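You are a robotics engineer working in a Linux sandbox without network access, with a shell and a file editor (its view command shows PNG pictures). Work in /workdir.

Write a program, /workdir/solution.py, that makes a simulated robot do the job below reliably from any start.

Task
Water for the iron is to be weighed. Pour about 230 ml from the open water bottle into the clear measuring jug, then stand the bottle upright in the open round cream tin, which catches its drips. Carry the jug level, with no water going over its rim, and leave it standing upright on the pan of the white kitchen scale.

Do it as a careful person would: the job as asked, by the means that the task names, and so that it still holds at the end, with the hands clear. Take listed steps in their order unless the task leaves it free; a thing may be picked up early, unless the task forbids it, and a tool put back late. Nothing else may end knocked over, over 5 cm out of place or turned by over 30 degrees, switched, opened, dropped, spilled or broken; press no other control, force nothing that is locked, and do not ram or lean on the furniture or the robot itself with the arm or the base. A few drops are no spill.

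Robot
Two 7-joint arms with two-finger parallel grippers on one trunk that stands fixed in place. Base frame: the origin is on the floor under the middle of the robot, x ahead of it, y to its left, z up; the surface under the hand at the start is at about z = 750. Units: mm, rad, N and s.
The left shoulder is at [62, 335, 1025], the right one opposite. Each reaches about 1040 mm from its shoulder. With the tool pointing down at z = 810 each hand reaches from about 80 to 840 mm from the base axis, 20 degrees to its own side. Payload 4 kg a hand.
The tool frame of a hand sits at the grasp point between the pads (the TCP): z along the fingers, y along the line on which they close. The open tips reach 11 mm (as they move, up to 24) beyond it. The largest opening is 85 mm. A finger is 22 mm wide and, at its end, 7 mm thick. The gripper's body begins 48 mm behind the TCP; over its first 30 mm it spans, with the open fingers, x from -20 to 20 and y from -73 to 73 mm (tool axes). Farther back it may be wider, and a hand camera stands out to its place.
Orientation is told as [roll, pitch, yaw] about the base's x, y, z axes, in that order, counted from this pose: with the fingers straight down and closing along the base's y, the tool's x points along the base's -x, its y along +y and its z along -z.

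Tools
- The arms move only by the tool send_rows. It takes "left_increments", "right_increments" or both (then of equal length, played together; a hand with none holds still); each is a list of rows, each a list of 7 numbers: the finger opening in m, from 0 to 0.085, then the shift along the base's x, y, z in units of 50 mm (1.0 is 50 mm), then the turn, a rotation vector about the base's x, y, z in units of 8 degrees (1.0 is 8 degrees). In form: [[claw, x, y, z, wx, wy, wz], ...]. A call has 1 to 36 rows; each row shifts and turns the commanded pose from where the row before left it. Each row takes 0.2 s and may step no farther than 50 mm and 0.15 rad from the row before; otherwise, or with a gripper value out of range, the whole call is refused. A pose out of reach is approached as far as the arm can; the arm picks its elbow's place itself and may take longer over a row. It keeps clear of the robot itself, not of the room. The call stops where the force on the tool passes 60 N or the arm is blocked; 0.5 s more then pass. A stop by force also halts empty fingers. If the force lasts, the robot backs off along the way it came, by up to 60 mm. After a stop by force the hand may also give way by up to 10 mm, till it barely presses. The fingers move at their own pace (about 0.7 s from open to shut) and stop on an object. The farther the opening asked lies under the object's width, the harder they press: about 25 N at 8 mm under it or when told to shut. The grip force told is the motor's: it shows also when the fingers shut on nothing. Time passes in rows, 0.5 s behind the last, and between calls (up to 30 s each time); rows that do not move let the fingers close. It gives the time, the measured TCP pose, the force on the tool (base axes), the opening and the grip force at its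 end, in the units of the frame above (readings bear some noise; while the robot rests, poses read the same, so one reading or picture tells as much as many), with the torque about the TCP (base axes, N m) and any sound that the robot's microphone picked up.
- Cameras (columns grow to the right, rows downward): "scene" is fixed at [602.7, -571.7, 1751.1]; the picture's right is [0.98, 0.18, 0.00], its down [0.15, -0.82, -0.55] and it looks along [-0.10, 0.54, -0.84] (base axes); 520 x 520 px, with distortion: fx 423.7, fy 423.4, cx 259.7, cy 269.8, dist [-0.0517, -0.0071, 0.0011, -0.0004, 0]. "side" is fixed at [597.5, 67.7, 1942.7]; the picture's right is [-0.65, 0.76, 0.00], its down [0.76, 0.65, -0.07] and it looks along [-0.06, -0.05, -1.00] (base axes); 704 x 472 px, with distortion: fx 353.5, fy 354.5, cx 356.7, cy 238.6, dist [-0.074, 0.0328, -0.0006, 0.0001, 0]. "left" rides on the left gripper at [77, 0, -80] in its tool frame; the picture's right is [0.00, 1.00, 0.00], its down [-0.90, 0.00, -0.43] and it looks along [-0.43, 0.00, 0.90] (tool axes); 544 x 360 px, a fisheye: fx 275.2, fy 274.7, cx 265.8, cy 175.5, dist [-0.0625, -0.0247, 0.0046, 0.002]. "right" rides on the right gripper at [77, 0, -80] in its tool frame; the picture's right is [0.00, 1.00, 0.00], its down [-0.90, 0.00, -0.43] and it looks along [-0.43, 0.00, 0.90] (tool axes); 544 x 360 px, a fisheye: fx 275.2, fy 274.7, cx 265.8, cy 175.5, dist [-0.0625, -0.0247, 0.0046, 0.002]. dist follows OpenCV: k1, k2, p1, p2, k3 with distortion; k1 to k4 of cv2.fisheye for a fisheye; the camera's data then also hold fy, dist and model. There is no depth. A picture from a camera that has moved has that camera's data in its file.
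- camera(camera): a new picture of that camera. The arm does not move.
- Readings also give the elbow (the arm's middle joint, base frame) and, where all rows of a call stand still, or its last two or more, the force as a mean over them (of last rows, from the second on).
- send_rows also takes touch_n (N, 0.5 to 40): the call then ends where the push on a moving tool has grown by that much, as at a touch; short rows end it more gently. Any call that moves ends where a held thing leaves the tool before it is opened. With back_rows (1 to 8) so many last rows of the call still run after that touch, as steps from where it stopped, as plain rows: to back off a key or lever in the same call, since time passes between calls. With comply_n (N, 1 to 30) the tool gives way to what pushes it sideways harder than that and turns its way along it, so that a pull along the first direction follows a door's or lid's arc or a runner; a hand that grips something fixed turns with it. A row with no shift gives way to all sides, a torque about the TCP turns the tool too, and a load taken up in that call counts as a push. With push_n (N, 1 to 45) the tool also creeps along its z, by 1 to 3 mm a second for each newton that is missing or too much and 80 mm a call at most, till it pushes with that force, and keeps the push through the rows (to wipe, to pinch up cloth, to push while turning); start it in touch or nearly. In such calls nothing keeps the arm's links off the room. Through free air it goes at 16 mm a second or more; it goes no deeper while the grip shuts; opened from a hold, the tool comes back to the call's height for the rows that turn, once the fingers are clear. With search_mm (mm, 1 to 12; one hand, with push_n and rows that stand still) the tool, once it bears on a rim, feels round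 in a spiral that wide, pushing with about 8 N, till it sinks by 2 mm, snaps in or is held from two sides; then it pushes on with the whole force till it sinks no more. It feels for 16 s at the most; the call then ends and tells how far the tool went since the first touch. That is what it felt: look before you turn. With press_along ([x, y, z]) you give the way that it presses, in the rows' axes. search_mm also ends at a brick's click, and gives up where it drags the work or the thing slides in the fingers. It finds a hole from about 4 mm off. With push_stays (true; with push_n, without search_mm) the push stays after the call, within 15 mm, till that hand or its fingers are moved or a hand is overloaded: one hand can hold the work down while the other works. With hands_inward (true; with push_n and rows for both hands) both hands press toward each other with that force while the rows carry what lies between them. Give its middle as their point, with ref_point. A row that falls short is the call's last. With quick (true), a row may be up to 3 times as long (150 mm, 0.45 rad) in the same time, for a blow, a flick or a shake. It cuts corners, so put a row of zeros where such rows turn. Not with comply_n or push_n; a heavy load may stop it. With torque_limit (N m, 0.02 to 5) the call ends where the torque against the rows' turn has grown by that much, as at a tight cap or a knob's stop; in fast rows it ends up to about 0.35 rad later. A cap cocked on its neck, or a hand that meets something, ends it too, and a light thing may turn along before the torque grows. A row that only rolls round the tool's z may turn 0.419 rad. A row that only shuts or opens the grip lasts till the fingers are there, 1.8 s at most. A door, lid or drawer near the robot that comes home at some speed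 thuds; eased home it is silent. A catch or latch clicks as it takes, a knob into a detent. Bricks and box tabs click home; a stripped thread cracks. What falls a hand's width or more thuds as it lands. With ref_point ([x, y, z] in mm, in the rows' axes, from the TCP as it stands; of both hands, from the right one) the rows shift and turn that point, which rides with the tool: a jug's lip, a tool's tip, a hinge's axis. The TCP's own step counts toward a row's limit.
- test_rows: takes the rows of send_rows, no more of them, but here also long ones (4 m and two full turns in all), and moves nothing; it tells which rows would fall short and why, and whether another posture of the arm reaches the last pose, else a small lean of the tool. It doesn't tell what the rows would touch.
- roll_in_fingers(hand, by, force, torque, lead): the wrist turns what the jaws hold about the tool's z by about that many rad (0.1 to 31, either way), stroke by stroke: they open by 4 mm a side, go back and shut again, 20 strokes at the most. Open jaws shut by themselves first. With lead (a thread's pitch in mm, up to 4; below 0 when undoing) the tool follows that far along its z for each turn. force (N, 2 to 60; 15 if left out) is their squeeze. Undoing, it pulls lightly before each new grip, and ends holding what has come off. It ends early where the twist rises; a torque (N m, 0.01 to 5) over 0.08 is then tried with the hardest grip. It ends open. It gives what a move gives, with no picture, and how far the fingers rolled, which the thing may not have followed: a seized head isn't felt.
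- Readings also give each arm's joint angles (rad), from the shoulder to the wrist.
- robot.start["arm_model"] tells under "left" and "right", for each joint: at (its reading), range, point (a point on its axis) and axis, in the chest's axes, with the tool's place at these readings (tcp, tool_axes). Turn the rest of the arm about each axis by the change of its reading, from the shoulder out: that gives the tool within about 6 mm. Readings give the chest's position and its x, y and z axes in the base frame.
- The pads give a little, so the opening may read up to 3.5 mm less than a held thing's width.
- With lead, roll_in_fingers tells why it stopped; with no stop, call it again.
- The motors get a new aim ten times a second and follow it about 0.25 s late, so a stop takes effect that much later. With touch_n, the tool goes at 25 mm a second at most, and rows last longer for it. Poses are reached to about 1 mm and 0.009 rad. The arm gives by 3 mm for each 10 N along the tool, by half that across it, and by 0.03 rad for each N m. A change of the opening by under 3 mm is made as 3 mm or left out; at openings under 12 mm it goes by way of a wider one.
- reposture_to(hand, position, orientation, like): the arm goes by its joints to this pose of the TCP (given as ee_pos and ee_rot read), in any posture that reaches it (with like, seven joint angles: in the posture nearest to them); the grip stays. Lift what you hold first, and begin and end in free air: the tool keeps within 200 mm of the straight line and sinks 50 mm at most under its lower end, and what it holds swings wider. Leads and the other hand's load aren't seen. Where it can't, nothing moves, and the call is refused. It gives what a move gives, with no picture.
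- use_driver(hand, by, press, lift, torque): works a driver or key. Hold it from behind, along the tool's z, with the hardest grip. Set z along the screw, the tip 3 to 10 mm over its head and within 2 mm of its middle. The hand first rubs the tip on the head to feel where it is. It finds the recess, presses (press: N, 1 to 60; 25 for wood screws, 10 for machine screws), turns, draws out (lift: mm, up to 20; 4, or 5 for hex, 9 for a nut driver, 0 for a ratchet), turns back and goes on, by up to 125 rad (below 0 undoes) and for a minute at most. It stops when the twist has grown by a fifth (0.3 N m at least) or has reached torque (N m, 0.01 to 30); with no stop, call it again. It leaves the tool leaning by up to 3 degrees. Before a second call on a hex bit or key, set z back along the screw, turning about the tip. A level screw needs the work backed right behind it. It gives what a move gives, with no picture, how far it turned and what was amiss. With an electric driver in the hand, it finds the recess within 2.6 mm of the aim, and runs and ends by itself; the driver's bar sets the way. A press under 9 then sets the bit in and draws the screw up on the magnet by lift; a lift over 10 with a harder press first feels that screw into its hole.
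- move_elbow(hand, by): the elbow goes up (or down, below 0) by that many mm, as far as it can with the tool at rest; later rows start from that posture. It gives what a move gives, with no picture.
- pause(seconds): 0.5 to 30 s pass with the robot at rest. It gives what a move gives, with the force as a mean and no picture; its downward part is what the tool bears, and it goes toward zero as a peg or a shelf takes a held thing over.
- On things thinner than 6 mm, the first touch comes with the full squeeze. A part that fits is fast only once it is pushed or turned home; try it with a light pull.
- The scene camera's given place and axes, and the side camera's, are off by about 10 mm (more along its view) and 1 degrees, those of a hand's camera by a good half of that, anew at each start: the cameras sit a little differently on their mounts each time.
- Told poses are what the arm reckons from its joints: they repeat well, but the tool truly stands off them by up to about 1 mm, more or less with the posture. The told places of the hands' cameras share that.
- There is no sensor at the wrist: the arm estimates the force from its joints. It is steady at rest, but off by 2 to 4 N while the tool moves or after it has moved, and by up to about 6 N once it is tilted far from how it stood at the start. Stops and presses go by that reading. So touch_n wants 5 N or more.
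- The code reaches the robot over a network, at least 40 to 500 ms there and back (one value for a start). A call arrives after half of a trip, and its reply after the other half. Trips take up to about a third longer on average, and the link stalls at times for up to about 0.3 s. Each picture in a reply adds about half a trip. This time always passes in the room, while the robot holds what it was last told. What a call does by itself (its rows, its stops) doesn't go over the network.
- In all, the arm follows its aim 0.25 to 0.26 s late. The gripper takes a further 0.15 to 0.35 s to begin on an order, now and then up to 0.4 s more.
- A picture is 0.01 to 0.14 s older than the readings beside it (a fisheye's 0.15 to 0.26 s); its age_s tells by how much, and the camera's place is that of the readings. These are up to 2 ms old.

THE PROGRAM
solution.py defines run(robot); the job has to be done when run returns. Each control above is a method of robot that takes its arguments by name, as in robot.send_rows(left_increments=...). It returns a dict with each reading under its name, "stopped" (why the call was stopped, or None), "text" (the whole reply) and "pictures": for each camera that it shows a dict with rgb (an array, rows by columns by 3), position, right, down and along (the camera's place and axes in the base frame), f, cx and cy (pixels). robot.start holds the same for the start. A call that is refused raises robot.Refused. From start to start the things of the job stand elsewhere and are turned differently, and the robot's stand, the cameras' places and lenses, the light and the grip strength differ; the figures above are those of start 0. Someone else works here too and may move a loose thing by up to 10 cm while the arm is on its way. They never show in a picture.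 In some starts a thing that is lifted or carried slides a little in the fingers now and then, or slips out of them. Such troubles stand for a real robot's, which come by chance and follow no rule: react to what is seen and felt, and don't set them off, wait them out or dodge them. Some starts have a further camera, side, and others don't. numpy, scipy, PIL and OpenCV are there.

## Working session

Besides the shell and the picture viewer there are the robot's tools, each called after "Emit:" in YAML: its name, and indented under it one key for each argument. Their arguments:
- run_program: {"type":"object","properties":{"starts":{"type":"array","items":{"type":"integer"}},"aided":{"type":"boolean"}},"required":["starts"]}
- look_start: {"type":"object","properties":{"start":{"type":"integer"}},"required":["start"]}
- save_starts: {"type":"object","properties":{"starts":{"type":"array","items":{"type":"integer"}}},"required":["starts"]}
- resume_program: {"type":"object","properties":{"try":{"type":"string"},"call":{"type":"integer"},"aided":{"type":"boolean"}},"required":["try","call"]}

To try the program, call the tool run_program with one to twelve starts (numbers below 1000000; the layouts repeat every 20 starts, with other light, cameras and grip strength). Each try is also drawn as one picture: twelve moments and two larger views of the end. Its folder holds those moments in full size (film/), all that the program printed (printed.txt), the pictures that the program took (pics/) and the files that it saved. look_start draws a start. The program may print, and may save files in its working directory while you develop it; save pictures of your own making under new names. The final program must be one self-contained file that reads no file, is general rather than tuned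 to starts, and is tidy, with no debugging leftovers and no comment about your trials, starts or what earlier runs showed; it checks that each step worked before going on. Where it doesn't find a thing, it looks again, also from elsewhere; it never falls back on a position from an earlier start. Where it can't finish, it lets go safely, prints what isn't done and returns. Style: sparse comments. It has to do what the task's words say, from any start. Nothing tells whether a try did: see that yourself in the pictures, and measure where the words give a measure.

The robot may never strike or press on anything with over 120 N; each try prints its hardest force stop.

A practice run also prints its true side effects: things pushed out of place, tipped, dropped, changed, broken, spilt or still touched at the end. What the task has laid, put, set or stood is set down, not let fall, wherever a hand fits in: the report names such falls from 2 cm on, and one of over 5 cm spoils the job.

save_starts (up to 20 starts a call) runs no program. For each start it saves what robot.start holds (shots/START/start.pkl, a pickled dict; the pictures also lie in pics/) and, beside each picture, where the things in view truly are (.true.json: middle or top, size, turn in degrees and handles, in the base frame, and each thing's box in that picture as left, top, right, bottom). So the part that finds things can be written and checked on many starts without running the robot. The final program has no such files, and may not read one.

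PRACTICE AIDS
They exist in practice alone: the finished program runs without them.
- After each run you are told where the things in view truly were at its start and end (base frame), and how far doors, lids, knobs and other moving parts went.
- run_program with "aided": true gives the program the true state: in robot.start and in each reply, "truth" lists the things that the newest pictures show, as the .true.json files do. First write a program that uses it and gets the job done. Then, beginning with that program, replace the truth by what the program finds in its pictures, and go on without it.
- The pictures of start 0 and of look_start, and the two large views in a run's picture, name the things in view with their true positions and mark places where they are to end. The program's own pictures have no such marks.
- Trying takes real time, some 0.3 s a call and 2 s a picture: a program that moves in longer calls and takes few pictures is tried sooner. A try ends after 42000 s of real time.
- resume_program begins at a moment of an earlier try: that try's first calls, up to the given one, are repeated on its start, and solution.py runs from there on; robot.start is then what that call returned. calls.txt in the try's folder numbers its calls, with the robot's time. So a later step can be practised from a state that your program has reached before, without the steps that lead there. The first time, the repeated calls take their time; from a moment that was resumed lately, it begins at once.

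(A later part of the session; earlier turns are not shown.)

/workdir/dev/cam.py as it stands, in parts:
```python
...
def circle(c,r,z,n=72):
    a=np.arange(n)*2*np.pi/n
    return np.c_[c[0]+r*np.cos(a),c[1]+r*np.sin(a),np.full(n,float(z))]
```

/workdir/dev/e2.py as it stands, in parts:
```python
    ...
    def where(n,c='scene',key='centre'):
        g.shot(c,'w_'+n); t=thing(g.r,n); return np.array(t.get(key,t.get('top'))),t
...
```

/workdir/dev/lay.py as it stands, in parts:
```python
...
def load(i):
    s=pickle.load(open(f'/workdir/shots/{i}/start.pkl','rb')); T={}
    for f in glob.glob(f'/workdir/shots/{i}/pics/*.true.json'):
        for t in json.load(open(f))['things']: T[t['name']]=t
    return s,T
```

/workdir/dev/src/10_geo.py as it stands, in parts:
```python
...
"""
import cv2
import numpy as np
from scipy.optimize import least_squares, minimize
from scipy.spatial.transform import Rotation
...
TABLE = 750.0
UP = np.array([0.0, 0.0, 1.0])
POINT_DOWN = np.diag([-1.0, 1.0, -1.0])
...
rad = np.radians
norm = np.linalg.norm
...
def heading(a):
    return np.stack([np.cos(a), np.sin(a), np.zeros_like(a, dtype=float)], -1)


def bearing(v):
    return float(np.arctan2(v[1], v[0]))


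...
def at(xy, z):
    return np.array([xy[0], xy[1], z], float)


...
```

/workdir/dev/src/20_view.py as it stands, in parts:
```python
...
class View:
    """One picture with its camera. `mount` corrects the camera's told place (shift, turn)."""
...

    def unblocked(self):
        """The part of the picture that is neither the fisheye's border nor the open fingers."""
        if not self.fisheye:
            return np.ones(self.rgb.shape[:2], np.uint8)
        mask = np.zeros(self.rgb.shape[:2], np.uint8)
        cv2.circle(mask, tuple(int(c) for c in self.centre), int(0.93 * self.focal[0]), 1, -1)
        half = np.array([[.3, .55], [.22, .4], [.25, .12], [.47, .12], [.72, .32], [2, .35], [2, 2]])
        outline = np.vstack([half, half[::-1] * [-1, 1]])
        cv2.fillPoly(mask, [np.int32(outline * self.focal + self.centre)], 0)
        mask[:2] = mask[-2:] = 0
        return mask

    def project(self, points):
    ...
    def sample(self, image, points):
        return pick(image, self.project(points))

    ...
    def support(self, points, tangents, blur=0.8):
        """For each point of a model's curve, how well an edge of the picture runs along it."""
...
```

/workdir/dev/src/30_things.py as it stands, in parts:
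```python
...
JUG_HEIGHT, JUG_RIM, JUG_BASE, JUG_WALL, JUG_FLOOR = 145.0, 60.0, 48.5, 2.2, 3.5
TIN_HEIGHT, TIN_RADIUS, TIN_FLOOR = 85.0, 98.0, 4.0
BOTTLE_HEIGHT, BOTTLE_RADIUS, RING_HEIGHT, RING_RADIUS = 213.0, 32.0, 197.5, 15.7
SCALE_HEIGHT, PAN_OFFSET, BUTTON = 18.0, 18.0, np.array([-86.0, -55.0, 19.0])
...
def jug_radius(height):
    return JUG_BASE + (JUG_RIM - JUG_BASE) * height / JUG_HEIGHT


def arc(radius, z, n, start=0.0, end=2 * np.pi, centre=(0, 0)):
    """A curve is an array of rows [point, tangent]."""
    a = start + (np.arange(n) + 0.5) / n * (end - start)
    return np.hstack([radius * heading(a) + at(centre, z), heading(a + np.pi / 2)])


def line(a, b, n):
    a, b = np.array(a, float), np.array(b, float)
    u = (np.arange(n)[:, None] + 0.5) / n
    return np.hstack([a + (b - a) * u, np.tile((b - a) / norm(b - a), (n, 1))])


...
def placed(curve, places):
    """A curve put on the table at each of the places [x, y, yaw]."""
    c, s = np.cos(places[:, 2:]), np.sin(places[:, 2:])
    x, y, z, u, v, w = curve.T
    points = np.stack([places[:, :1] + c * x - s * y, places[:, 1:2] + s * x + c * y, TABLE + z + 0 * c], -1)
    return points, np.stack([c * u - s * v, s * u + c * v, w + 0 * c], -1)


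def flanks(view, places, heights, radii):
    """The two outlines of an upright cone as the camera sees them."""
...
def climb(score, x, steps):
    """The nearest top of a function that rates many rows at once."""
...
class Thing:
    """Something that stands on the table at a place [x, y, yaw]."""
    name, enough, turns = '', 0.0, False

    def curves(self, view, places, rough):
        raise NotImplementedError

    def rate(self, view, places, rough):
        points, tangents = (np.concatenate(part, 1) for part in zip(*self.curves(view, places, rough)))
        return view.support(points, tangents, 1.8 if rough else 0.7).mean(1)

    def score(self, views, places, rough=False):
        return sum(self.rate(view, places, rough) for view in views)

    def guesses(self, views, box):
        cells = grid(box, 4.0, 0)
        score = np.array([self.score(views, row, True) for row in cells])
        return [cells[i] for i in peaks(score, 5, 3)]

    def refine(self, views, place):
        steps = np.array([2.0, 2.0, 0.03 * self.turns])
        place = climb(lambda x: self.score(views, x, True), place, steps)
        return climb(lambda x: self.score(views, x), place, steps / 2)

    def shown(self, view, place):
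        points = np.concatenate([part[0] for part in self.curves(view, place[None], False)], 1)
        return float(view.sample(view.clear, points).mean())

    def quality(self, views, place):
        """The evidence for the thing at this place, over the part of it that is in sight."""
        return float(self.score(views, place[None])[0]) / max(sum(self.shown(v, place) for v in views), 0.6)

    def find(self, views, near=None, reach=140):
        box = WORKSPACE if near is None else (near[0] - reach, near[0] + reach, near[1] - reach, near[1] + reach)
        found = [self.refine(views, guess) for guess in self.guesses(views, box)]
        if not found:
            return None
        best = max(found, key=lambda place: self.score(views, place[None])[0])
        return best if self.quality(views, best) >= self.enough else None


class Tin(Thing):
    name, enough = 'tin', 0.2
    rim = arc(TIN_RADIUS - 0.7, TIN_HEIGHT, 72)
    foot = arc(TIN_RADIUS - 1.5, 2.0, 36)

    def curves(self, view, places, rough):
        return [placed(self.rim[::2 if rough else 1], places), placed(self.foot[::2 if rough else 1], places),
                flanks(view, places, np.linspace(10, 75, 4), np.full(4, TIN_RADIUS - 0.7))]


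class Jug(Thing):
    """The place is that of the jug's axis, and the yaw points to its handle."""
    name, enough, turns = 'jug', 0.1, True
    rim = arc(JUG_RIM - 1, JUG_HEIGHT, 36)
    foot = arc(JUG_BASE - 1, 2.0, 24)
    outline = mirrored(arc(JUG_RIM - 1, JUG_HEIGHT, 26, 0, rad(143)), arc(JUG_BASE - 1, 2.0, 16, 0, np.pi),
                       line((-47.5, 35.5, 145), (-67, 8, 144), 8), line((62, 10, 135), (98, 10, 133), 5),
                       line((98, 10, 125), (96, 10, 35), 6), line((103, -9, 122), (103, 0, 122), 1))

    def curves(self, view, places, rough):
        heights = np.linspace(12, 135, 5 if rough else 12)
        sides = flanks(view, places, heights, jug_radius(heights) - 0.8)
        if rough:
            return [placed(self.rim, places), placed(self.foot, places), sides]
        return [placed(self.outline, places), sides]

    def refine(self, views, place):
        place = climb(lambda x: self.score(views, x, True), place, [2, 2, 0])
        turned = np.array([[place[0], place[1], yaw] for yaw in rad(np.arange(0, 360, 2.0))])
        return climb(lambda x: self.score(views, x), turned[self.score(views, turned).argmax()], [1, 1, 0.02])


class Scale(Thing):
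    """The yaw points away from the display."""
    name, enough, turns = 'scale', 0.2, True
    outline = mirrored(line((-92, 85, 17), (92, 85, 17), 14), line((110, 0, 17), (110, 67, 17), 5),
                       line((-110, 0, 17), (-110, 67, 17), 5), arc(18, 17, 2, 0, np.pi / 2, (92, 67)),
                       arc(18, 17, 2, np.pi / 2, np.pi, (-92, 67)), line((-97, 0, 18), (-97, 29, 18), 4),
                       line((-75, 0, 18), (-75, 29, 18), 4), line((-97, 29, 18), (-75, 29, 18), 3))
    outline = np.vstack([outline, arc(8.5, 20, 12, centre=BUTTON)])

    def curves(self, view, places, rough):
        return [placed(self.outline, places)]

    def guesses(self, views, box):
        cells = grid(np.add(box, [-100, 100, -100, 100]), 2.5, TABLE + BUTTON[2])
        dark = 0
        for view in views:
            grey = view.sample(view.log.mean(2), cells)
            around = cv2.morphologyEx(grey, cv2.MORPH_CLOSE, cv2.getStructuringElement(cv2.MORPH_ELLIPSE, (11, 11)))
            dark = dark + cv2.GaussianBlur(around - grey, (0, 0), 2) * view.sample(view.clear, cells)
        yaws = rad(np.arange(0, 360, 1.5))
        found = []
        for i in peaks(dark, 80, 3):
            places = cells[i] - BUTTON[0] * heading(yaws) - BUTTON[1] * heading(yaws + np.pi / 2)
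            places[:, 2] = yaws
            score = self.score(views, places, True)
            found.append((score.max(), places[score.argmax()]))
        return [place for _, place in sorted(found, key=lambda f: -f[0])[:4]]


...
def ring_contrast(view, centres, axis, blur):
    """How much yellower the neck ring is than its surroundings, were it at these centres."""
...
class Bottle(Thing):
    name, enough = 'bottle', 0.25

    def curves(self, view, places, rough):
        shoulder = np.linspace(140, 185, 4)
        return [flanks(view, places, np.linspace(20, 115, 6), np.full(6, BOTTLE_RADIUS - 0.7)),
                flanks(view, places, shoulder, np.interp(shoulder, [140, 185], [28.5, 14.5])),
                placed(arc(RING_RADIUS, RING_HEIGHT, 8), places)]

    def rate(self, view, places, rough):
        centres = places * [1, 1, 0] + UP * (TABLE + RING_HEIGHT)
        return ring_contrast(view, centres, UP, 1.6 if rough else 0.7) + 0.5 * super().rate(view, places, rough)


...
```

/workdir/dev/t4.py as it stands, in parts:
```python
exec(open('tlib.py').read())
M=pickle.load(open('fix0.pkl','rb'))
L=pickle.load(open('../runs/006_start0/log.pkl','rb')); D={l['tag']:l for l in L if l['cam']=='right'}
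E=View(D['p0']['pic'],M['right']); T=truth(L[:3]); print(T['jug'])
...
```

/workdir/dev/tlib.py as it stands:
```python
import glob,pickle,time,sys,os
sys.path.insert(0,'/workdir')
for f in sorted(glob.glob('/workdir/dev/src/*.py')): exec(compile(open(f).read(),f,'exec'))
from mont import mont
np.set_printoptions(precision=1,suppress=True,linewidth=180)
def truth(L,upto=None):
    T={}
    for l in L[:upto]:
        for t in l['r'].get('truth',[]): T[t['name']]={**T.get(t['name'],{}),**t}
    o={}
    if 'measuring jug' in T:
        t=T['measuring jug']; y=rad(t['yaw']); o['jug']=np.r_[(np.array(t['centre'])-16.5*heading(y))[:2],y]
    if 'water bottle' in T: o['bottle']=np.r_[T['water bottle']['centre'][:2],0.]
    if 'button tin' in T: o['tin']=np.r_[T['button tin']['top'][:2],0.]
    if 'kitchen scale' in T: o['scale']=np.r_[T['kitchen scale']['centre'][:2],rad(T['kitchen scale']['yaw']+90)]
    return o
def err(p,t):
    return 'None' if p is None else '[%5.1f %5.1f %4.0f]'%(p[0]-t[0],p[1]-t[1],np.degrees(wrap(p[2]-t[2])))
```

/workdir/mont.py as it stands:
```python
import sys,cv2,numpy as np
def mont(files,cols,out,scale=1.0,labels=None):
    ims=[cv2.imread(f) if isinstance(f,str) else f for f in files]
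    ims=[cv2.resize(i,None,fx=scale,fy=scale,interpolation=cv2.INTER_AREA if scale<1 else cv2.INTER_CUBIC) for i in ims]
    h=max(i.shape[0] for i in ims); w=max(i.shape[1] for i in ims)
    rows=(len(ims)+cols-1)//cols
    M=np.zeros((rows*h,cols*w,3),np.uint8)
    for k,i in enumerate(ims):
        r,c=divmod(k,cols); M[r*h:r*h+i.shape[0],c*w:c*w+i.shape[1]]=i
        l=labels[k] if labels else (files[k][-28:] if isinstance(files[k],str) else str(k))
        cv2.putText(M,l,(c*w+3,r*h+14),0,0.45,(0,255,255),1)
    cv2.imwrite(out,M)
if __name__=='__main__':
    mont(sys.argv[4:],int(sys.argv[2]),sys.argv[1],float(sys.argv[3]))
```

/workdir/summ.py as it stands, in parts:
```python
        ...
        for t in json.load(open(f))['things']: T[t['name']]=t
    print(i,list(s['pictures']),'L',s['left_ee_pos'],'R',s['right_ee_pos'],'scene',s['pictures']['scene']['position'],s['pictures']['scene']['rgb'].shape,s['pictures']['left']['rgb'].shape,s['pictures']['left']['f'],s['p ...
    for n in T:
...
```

View /workdir/v/a.png

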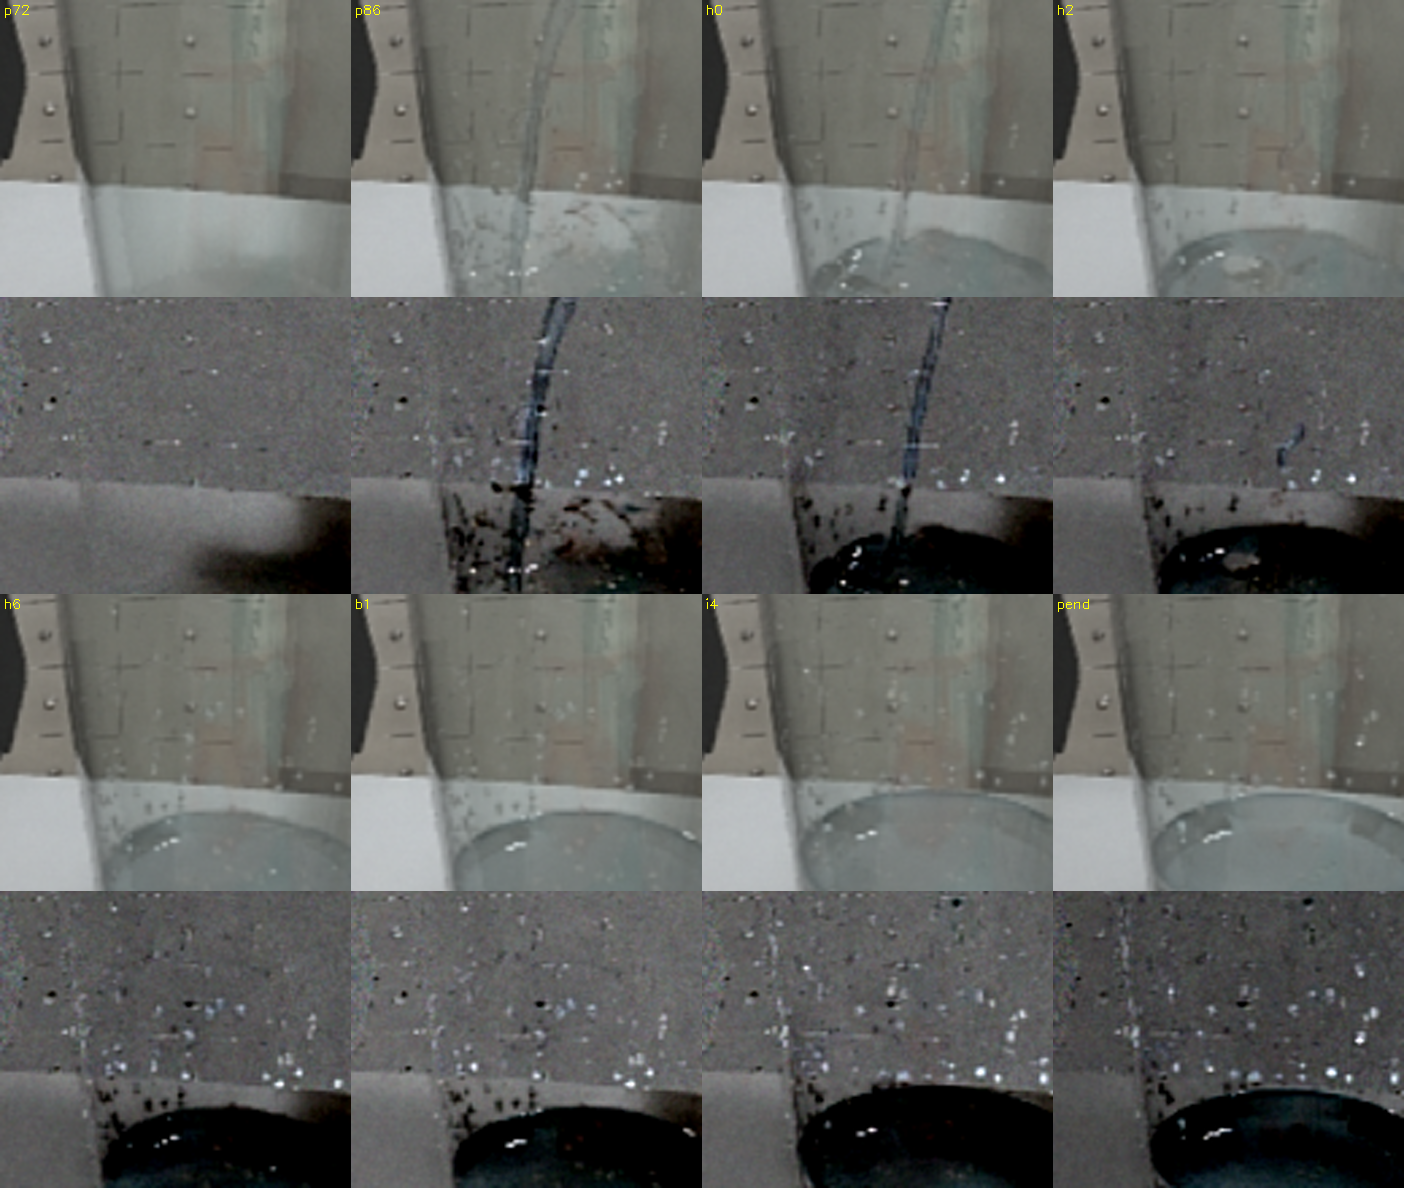

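```bash
cd /workdir/dev; cat >> tlib.py <<'E'
def draw(v,items,scale=2):
    im=cv2.resize(v.rgb[:,:,::-1],None,fx=scale,fy=scale,interpolation=cv2.INTER_CUBIC)
    for th,p,c in items:
        if p is None: continue
        P=np.concatenate([q[0] for q in th.curves(v,np.array(p)[None],False)],1)[0] if isinstance(th,Thing) else th
        for u in v.project(P): cv2.circle(im,tuple(np.int32((u+.5)*scale*4-2)),4,c,-1,cv2.LINE_AA,2)
    return im
E
cat > t5.py <<'E'
exec(open('tlib.py').read())
M=pickle.load(open('fix0.pkl','rb')); print(M)
L=pickle.load(open('../runs/006_start0/log.pkl','rb')); D={l['tag']:l for l in L if l['cam']=='right'}
E=View(D['p0']['pic'],M['right']); T=truth(L[:3]); print(E.place,D['p0']['r']['right_ee_pos'])
p=JUG.find([E],T['jug']); q=JUG.refine([E],T['jug']); print(q,JUG.quality([E],q),JUG.score([E],np.array([p,q])),JUG.shown(E,p),JUG.shown(E,q))
cv2.imwrite('/workdir/v/a.png',draw(E,[(JUG,p,(0,0,255)),(JUG,q,(0,255,0)),(JUG,T['jug'],(255,0,0))],2.5))
E
python3 t5.py
```

```text
{'left': array([-4.4, -6.6, -6.1, -0. , -0. , -0. ]), 'right': array([ 8.1, -3.8, -5. , -0. ,  0. , -0. ])}
[ 472.8 -128.   906.7] [461.3, -13.6, 879.8]
[436.4 111.4   1. ] 0.7195002392069607 [0.7 0.6] 1.0 0.8716216216216216
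```

View /workdir/v/a.png

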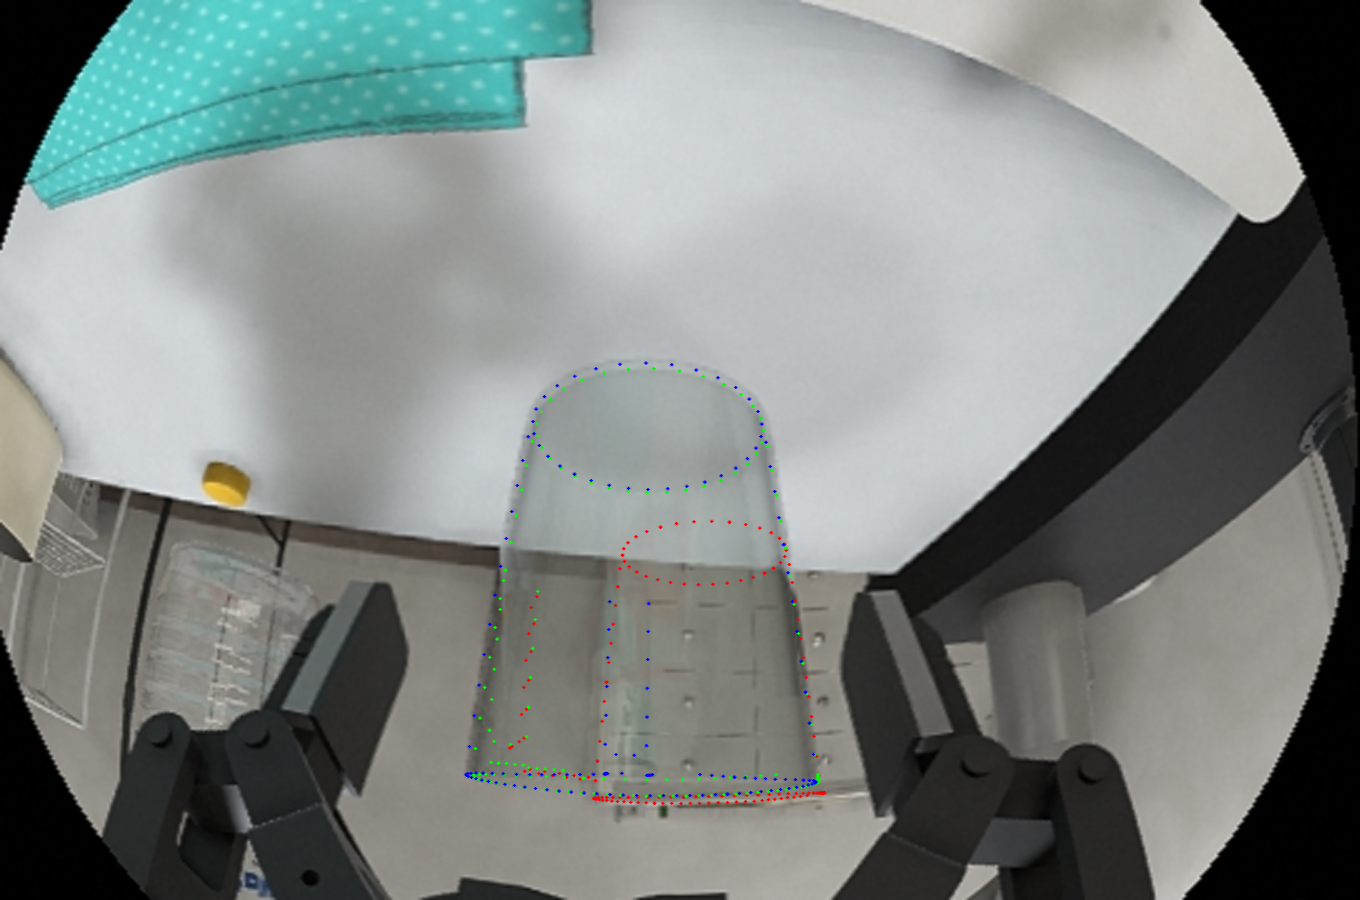

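```bash
cd /workdir/dev; cat > t4.py <<'E'
exec(open('tlib.py').read())
M=pickle.load(open('fix0.pkl','rb'))
L=pickle.load(open('../runs/006_start0/log.pkl','rb')); D={l['tag']:l for l in L if l['cam']=='right'}
E=View(D['p0']['pic'],M['right']); T=truth(L[:3]); p=T['jug']
def unroll(v,img,p):
    a=bearing(v.place[:2]-p[:2])+rad(np.arange(-90,270,2.)); h=np.arange(60,-12,-.5)
    P=at(p,TABLE)+(jug_radius(h)-JUG_WALL)[:,None,None]*heading(a)[None]+h[:,None,None]*UP
    return v.sample(img,P)
ims=[];tags='p0 h0 h2 h6 b1 i4 pend'.split()
for tag in tags:
    v=View(D[tag]['pic'],M['right'])
    u=unroll(v,v.log,p); d=u-unroll(E,E.log,p)
    a=np.clip(128+(u-u.mean())*500,0,255).astype(np.uint8); b=np.clip(160+d*400,0,255).astype(np.uint8)
    c=np.clip(128+(d[...,2]-d[...,0])*1500,0,255).astype(np.uint8); c=np.dstack([c]*3)
    im=cv2.resize(np.hstack([a,b,c])[:,:,::-1],None,fx=1.5,fy=1.5,interpolation=cv2.INTER_CUBIC)
    for h in range(0,60,10): cv2.line(im,(0,int((60-h)*3)),(12,int((60-h)*3)),(0,0,255),1)
    ims.append(im)
mont(ims,2,'/workdir/v/a.png',1.0,tags)
E
python3 t4.py
```

```text
(no output)
```

View /workdir/v/a.png

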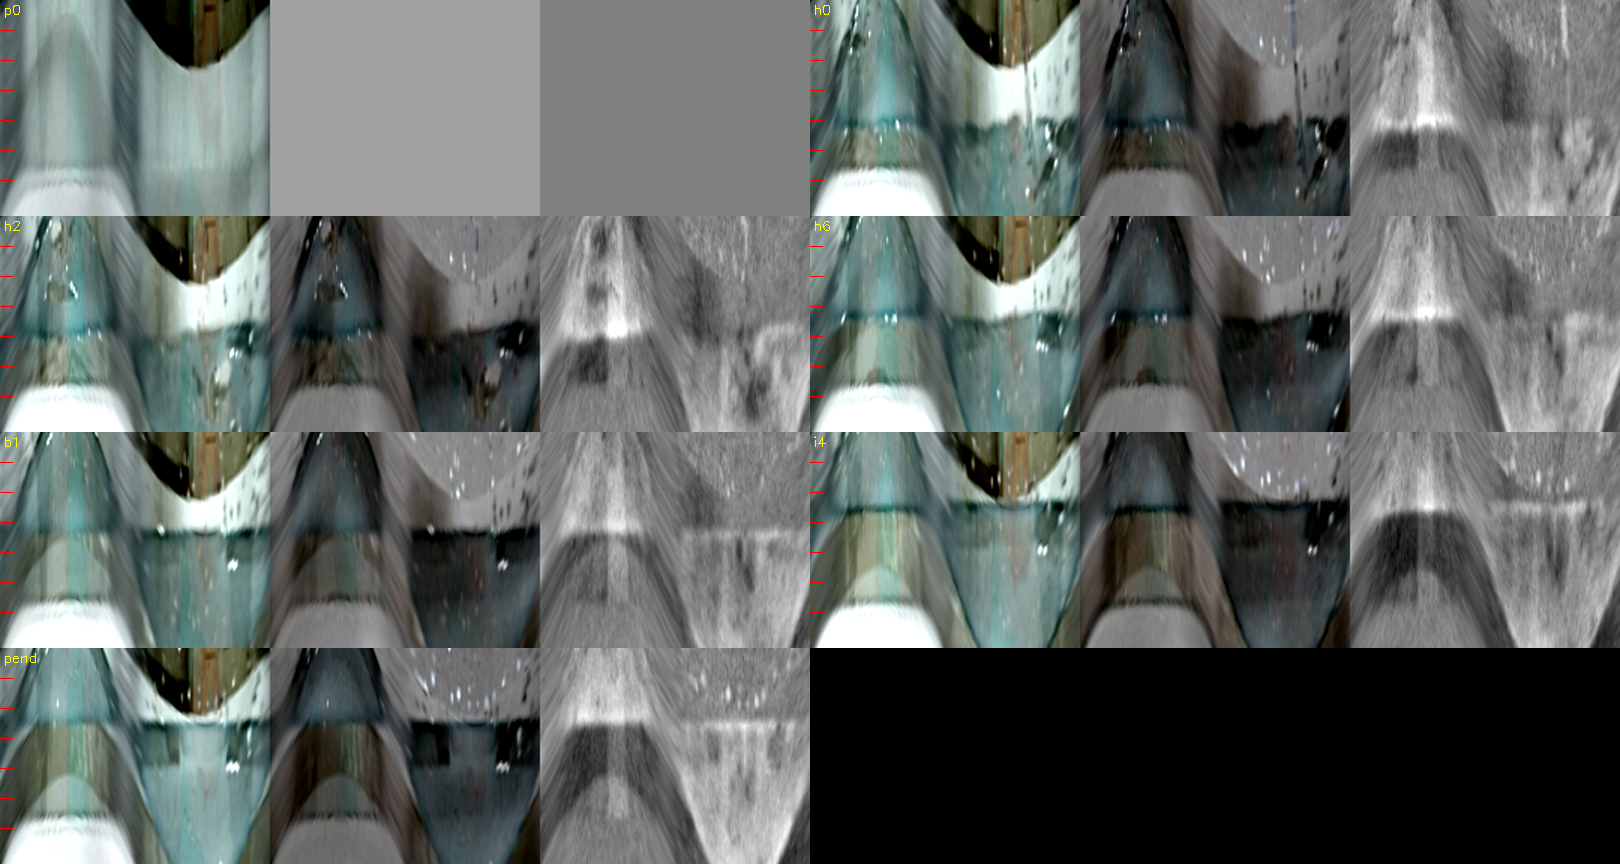

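```bash
cd /workdir/dev
python3 - <<'E'
import re
p='src/20_view.py'; s=open(p).read()
s=s.replace('''    def unblocked(self):''','''    def lowered(self, by):
        """The same picture, in which what stands `by` over the table seems to stand on it."""
        view = copy.copy(self)
        view.place = self.place - UP * by
        return view

    def blur_for(self, places):
        """A blur that bridges the steps of a coarse search near these places."""
        distance = norm(self.place - at(places[len(places) // 2], TABLE + 140))
        return 1.8 if distance > 260 else 2.8 if distance > 170 else 4.5

    def unblocked(self):''')
open(p,'w').write(s)
p='src/10_geo.py'; s=open(p).read()
s=s.replace('import cv2\n','import copy\n\nimport cv2\n').replace('least_squares, minimize','least_squares')
open(p,'w').write(s)
p='src/30_things.py'; s=open(p).read()
s=s.replace("view.support(points, tangents, 1.8 if rough else 0.7)","view.support(points, tangents, view.blur_for(places) if rough else 0.7)")
s=s.replace("        return ring_contrast(view, centres, UP, 1.6 if rough else 0.7) + 0.5 * super().rate(view, places, rough)",
"        blur = view.blur_for(places) if rough else 0.7\n        return ring_contrast(view, centres, UP, blur) + 0.5 * super().rate(view, places, rough)")
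s=s.replace("        found = [self.refine(views, guess) for guess in self.guesses(views, box)]\n",
"        guesses = self.guesses(views, box) + ([] if near is None else [near])\n        found = [self.refine(views, guess) for guess in guesses]\n")
s=s.replace('''    name, enough, turns = '', 0.0, False
''','''    name, enough, turns = '', 0.0, False
    posts = ()  # upright cylinders that enclose it: (offset along the yaw, radius, height)
''')
s=s.replace("""    name, enough = 'tin', 0.2
""","""    name, enough = 'tin', 0.2
    posts = ((0, TIN_RADIUS, TIN_HEIGHT),)
""")
s=s.replace("""    name, enough, turns = 'jug', 0.1, True
""","""    name, enough, turns = 'jug', 0.1, True
    posts = ((0, JUG_RIM, JUG_HEIGHT), (-28, 42, JUG_HEIGHT), (70, 14, 138), (91, 14, 138))
""")
s=s.replace("""    name, enough, turns = 'scale', 0.2, True
""","""    name, enough, turns = 'scale', 0.2, True
    posts = ((-45, 108, SCALE_HEIGHT + 3), (45, 108, SCALE_HEIGHT + 3))
""")
s=s.replace("""    name, enough = 'bottle', 0.25
""","""    name, enough = 'bottle', 0.25
    posts = ((0, BOTTLE_RADIUS, 150), (0, 24, 180), (0, 17, BOTTLE_HEIGHT))
""")
open(p,'w').write(s)
E
cat > src/40_gauge.py <<'E'


def ring_in_hand(view, pose, grasp, ring):
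    """The held bottle's neck ring in tool axes, looked for around `ring`; None if it isn't seen."""
    p, R = pose
    axis = (ring - grasp) / norm(ring - grasp)
    frame = np.array([axis, [0, 1, 0], np.cross(axis, [0, 1, 0])])
    offsets = np.stack(np.meshgrid(np.arange(-36, 12, 2), np.arange(-8, 9, 2), np.arange(-20, 21, 2)), -1)

    def contrast(rings, blur):
        return ring_contrast(view, p + rings @ R.T, R @ axis, blur)

    rings = ring + offsets.reshape(-1, 3) @ frame
    ring = climb(lambda x: contrast(x, 4.5), rings[contrast(rings, 4.5).argmax()], [1, 1, 1])
    ring = climb(lambda x: contrast(x, 1.8), ring, [0.5, 0.5, 0.5])
    return ring if contrast(ring[None], 1.8)[0] > 0.3 else None


class Gauge:
    """Reads the water in the jug from a low view: its wall is unrolled, and the level is a line across it."""
    heights = np.arange(-8, 75, 0.5)

    def __init__(self, view, place):
        self.place = climb(lambda x: self.outline(view, x), place, [1, 1, 0])
        toward = bearing(view.place - at(self.place, 0))
        angles = toward + rad(np.r_[np.linspace(-54, 54, 48), np.linspace(114, 246, 48)])
        radii = jug_radius(self.heights) - JUG_WALL
        self.wall = at(self.place, TABLE) + radii[:, None, None] * heading(angles) + self.heights[:, None, None] * UP
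        self.empty = 0

    @staticmethod
    def outline(view, places):
        toward = bearing(view.place - at(places[0], 0))
        heights = np.linspace(10, 110, 12)
        parts = [placed(arc(JUG_BASE - 1, 2.0, 16, toward - 1.2, toward + 1.2), places * [1, 1, 0]),
                 flanks(view, places, heights, jug_radius(heights) - 0.8)]
        return view.support(*(np.concatenate(part, 1) for part in zip(*parts)), 1.0).mean(1)

    def sees_jug(self, view):
        return self.outline(view, self.place[None])[0] > 0.3

    def tare(self, view):
        self.empty = view.sample(view.log, self.wall)

    def steps(self, view):
        """How the blue and the brightness change going up the near and the far wall."""
        change = view.sample(view.log, self.wall) - self.empty
        blue, bright = change[..., 2] - change[..., 0], change.mean(2)
        kernel = np.array([-1, -2, -3, -3, -2, 0, 2, 3, 3, 2, 1])[:, None] / 11
        blue, bright = (cv2.blur(cv2.filter2D(a, -1, kernel), (5, 1)) for a in (blue, bright))
        return np.tanh(blue / 0.04), np.tanh(bright / 0.08)

    def read(self, view):
        """The water in ml, and how plain its level is."""
        blue, bright = self.steps(view)
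        near, far = slice(0, 48), slice(48, 96)
        surface = blue[:, near].mean(1) + 0.5 * np.abs(bright[:, far]).mean(1) - 0.5 * blue[:, far].mean(1)
        floor = self.heights[np.where(self.heights < 10, -bright[:, near].mean(1), -9).argmax()]
        best = np.where(self.heights > floor + 4, surface, -9).argmax()
        depth = self.heights[best] - floor
        return np.pi * (jug_radius(JUG_FLOOR + depth / 2) - JUG_WALL) ** 2 * depth / 1000, surface[best]
E
cat > t4.py <<'E'
exec(open('tlib.py').read())
M=pickle.load(open('fix0.pkl','rb'))
for run in ('006','004'):
    L=pickle.load(open(f'../runs/{run}_start0/log.pkl','rb')); D={l['tag']:l for l in L if l['cam']=='right' and l['tag'][0] in 'phbi'}
    E=View(D['p0']['pic'],M['right']); T=truth(L[:3]); g=Gauge(E,T['jug']); print(err(g.place,T['jug']))
    for tag in D:
        v=View(D[tag]['pic'],M['right']); g.empty=0; a=g.read(v); g.tare(E)
        print(tag,'%.0f %.2f | raw %.0f %.2f | %.2f'%(*g.read(v),*a,g.outline(v,g.place[None])[0]),end=' ;; ')
    print()
for l in L:
    if l['cam']=='left' and l['tag'][0] in 'hlcd':
        v=View(l['pic'],M['left']); r=l['r']; R=Rotation.from_euler('xyz', r['left_ee_rot']).as_matrix() @ POINT_DOWN
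        up=np.array([np.cos(rad(22)),0,-np.sin(rad(22))]); t=time.time()
        ring=ring_in_hand(v,(np.array(r['left_ee_pos']),R),np.zeros(3),up*82.5)
        print(l['tag'],None if ring is None else np.array([ring@up,ring[1],ring@np.cross(up,[0,1,0])]),end=' ')
E
python3 t4.py
```

```text
[ -2.1   2.8    0]
p0 31 0.00 | raw 272 0.58 | 0.99 ;; p72 456 0.15 | raw 268 0.54 | 1.07 ;; p86 59 0.47 | raw 55 0.52 | 1.16 ;; h0 108 1.04 | raw 108 1.05 | 1.23 ;; h1 134 0.99 | raw 134 0.99 | 1.23 ;; h2 123 1.02 | raw 123 1.02 | 1.19 ;; h3 163 0.79 | raw 163 0.80 | 1.20 ;; h4 163 1.12 | raw 167 1.12 | 1.21 ;; h5 170 1.26 | raw 170 1.27 | 1.19 ;; h6 170 1.14 | raw 170 1.14 | 1.21 ;; b0 181 1.24 | raw 181 1.24 | 1.21 ;; b1 181 1.25 | raw 181 1.24 | 1.19 ;; b2 181 1.27 | raw 181 1.27 | 1.20 ;; b3 181 1.26 | raw 181 1.26 | 1.20 ;; p89 185 0.82 | raw 181 0.84 | 1.07 ;; i0 208 0.87 | raw 204 0.89 | 1.05 ;; i1 211 0.83 | raw 208 0.84 | 1.07 ;; i2 226 0.89 | raw 223 0.91 | 1.07 ;; i3 234 0.87 | raw 230 0.88 | 1.08 ;; i4 234 0.80 | raw 234 0.83 | 1.07 ;; pend 245 1.43 | raw 245 1.46 | 1.16 ;; 
[ -2.1   2.8    0]
p0 31 0.00 | raw 272 0.53 | 1.01 ;; p56 249 0.13 | raw 272 0.56 | 1.00 ;; p60a 519 0.12 | raw 268 0.53 | 1.00 ;; p60 249 0.13 | raw 268 0.53 | 1.01 ;; p64a 464 0.11 | raw 272 0.51 | 1.02 ;; p64 448 0.13 | raw 268 0.52 | 1.03 ;; p68a 249 0.19 | raw 264 0.58 | 1.06 ;; p68 253 0.13 | raw 272 0.54 | 1.06 ;; p72a 460 0.17 | raw 268 0.48 | 1.07 ;; p72 523 0.14 | raw 268 0.55 | 1.05 ;; p74a 261 0.13 | raw 268 0.54 | 1.06 ;; p74 460 0.13 | raw 264 0.51 | 1.06 ;; p76a 249 0.15 | raw 268 0.54 | 1.06 ;; p76 261 0.13 | raw 268 0.55 | 1.07 ;; p78a 276 0.15 | raw 272 0.56 | 1.01 ;; p78 295 0.21 | raw 272 0.49 | 1.07 ;; p80a 31 0.36 | raw 280 0.56 | 1.12 ;; p80 38 0.62 | raw 38 0.65 | 1.11 ;; p82a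 45 0.75 | raw 45 0.75 | 1.14 ;; p82 69 1.02 | raw 73 1.04 | 1.17 ;; p84a 80 1.05 | raw 83 1.05 | 1.19 ;; p84 108 1.13 | raw 112 1.12 | 1.23 ;; p86a 123 1.13 | raw 119 1.12 | 1.20 ;; p86 145 1.00 | raw 145 1.01 | 1.20 ;; p88a 156 1.08 | raw 159 1.09 | 1.21 ;; p88 196 1.07 | raw 193 1.05 | 1.19 ;; p88b 211 1.08 | raw 211 1.07 | 1.20 ;; pend 223 1.49 | raw 223 1.50 | 1.17 ;; 
held [84.9  0.9  4.3] lifted [84.7  0.8  4.2] l0 [85.2  0.9  3.5] l56 [85.2  0.7  3.7] l60 [86.   1.   3.9] l64 [86.   1.4  4.3] l68 [85.9  0.8  4. ] l72 [85.5  1.1  4.5] l74 [85.7  1.1  4.1] l76 [85.6  1.2  4.4] l78 [86.1  1.1  4.4] l80 [85.7  1.1  4.2] l82 [85.7  1.2  4.4] l84 [85.9  1.2  4.6] l86 [85.9  1.   4.2] l88 [85.7  0.7  4.8] lend [85.3  1.   3.7] carry1 [85.   0.1  5.2] carry2 [84.6 -0.7  4.2] down [84.9  0.2  4.8] 
```

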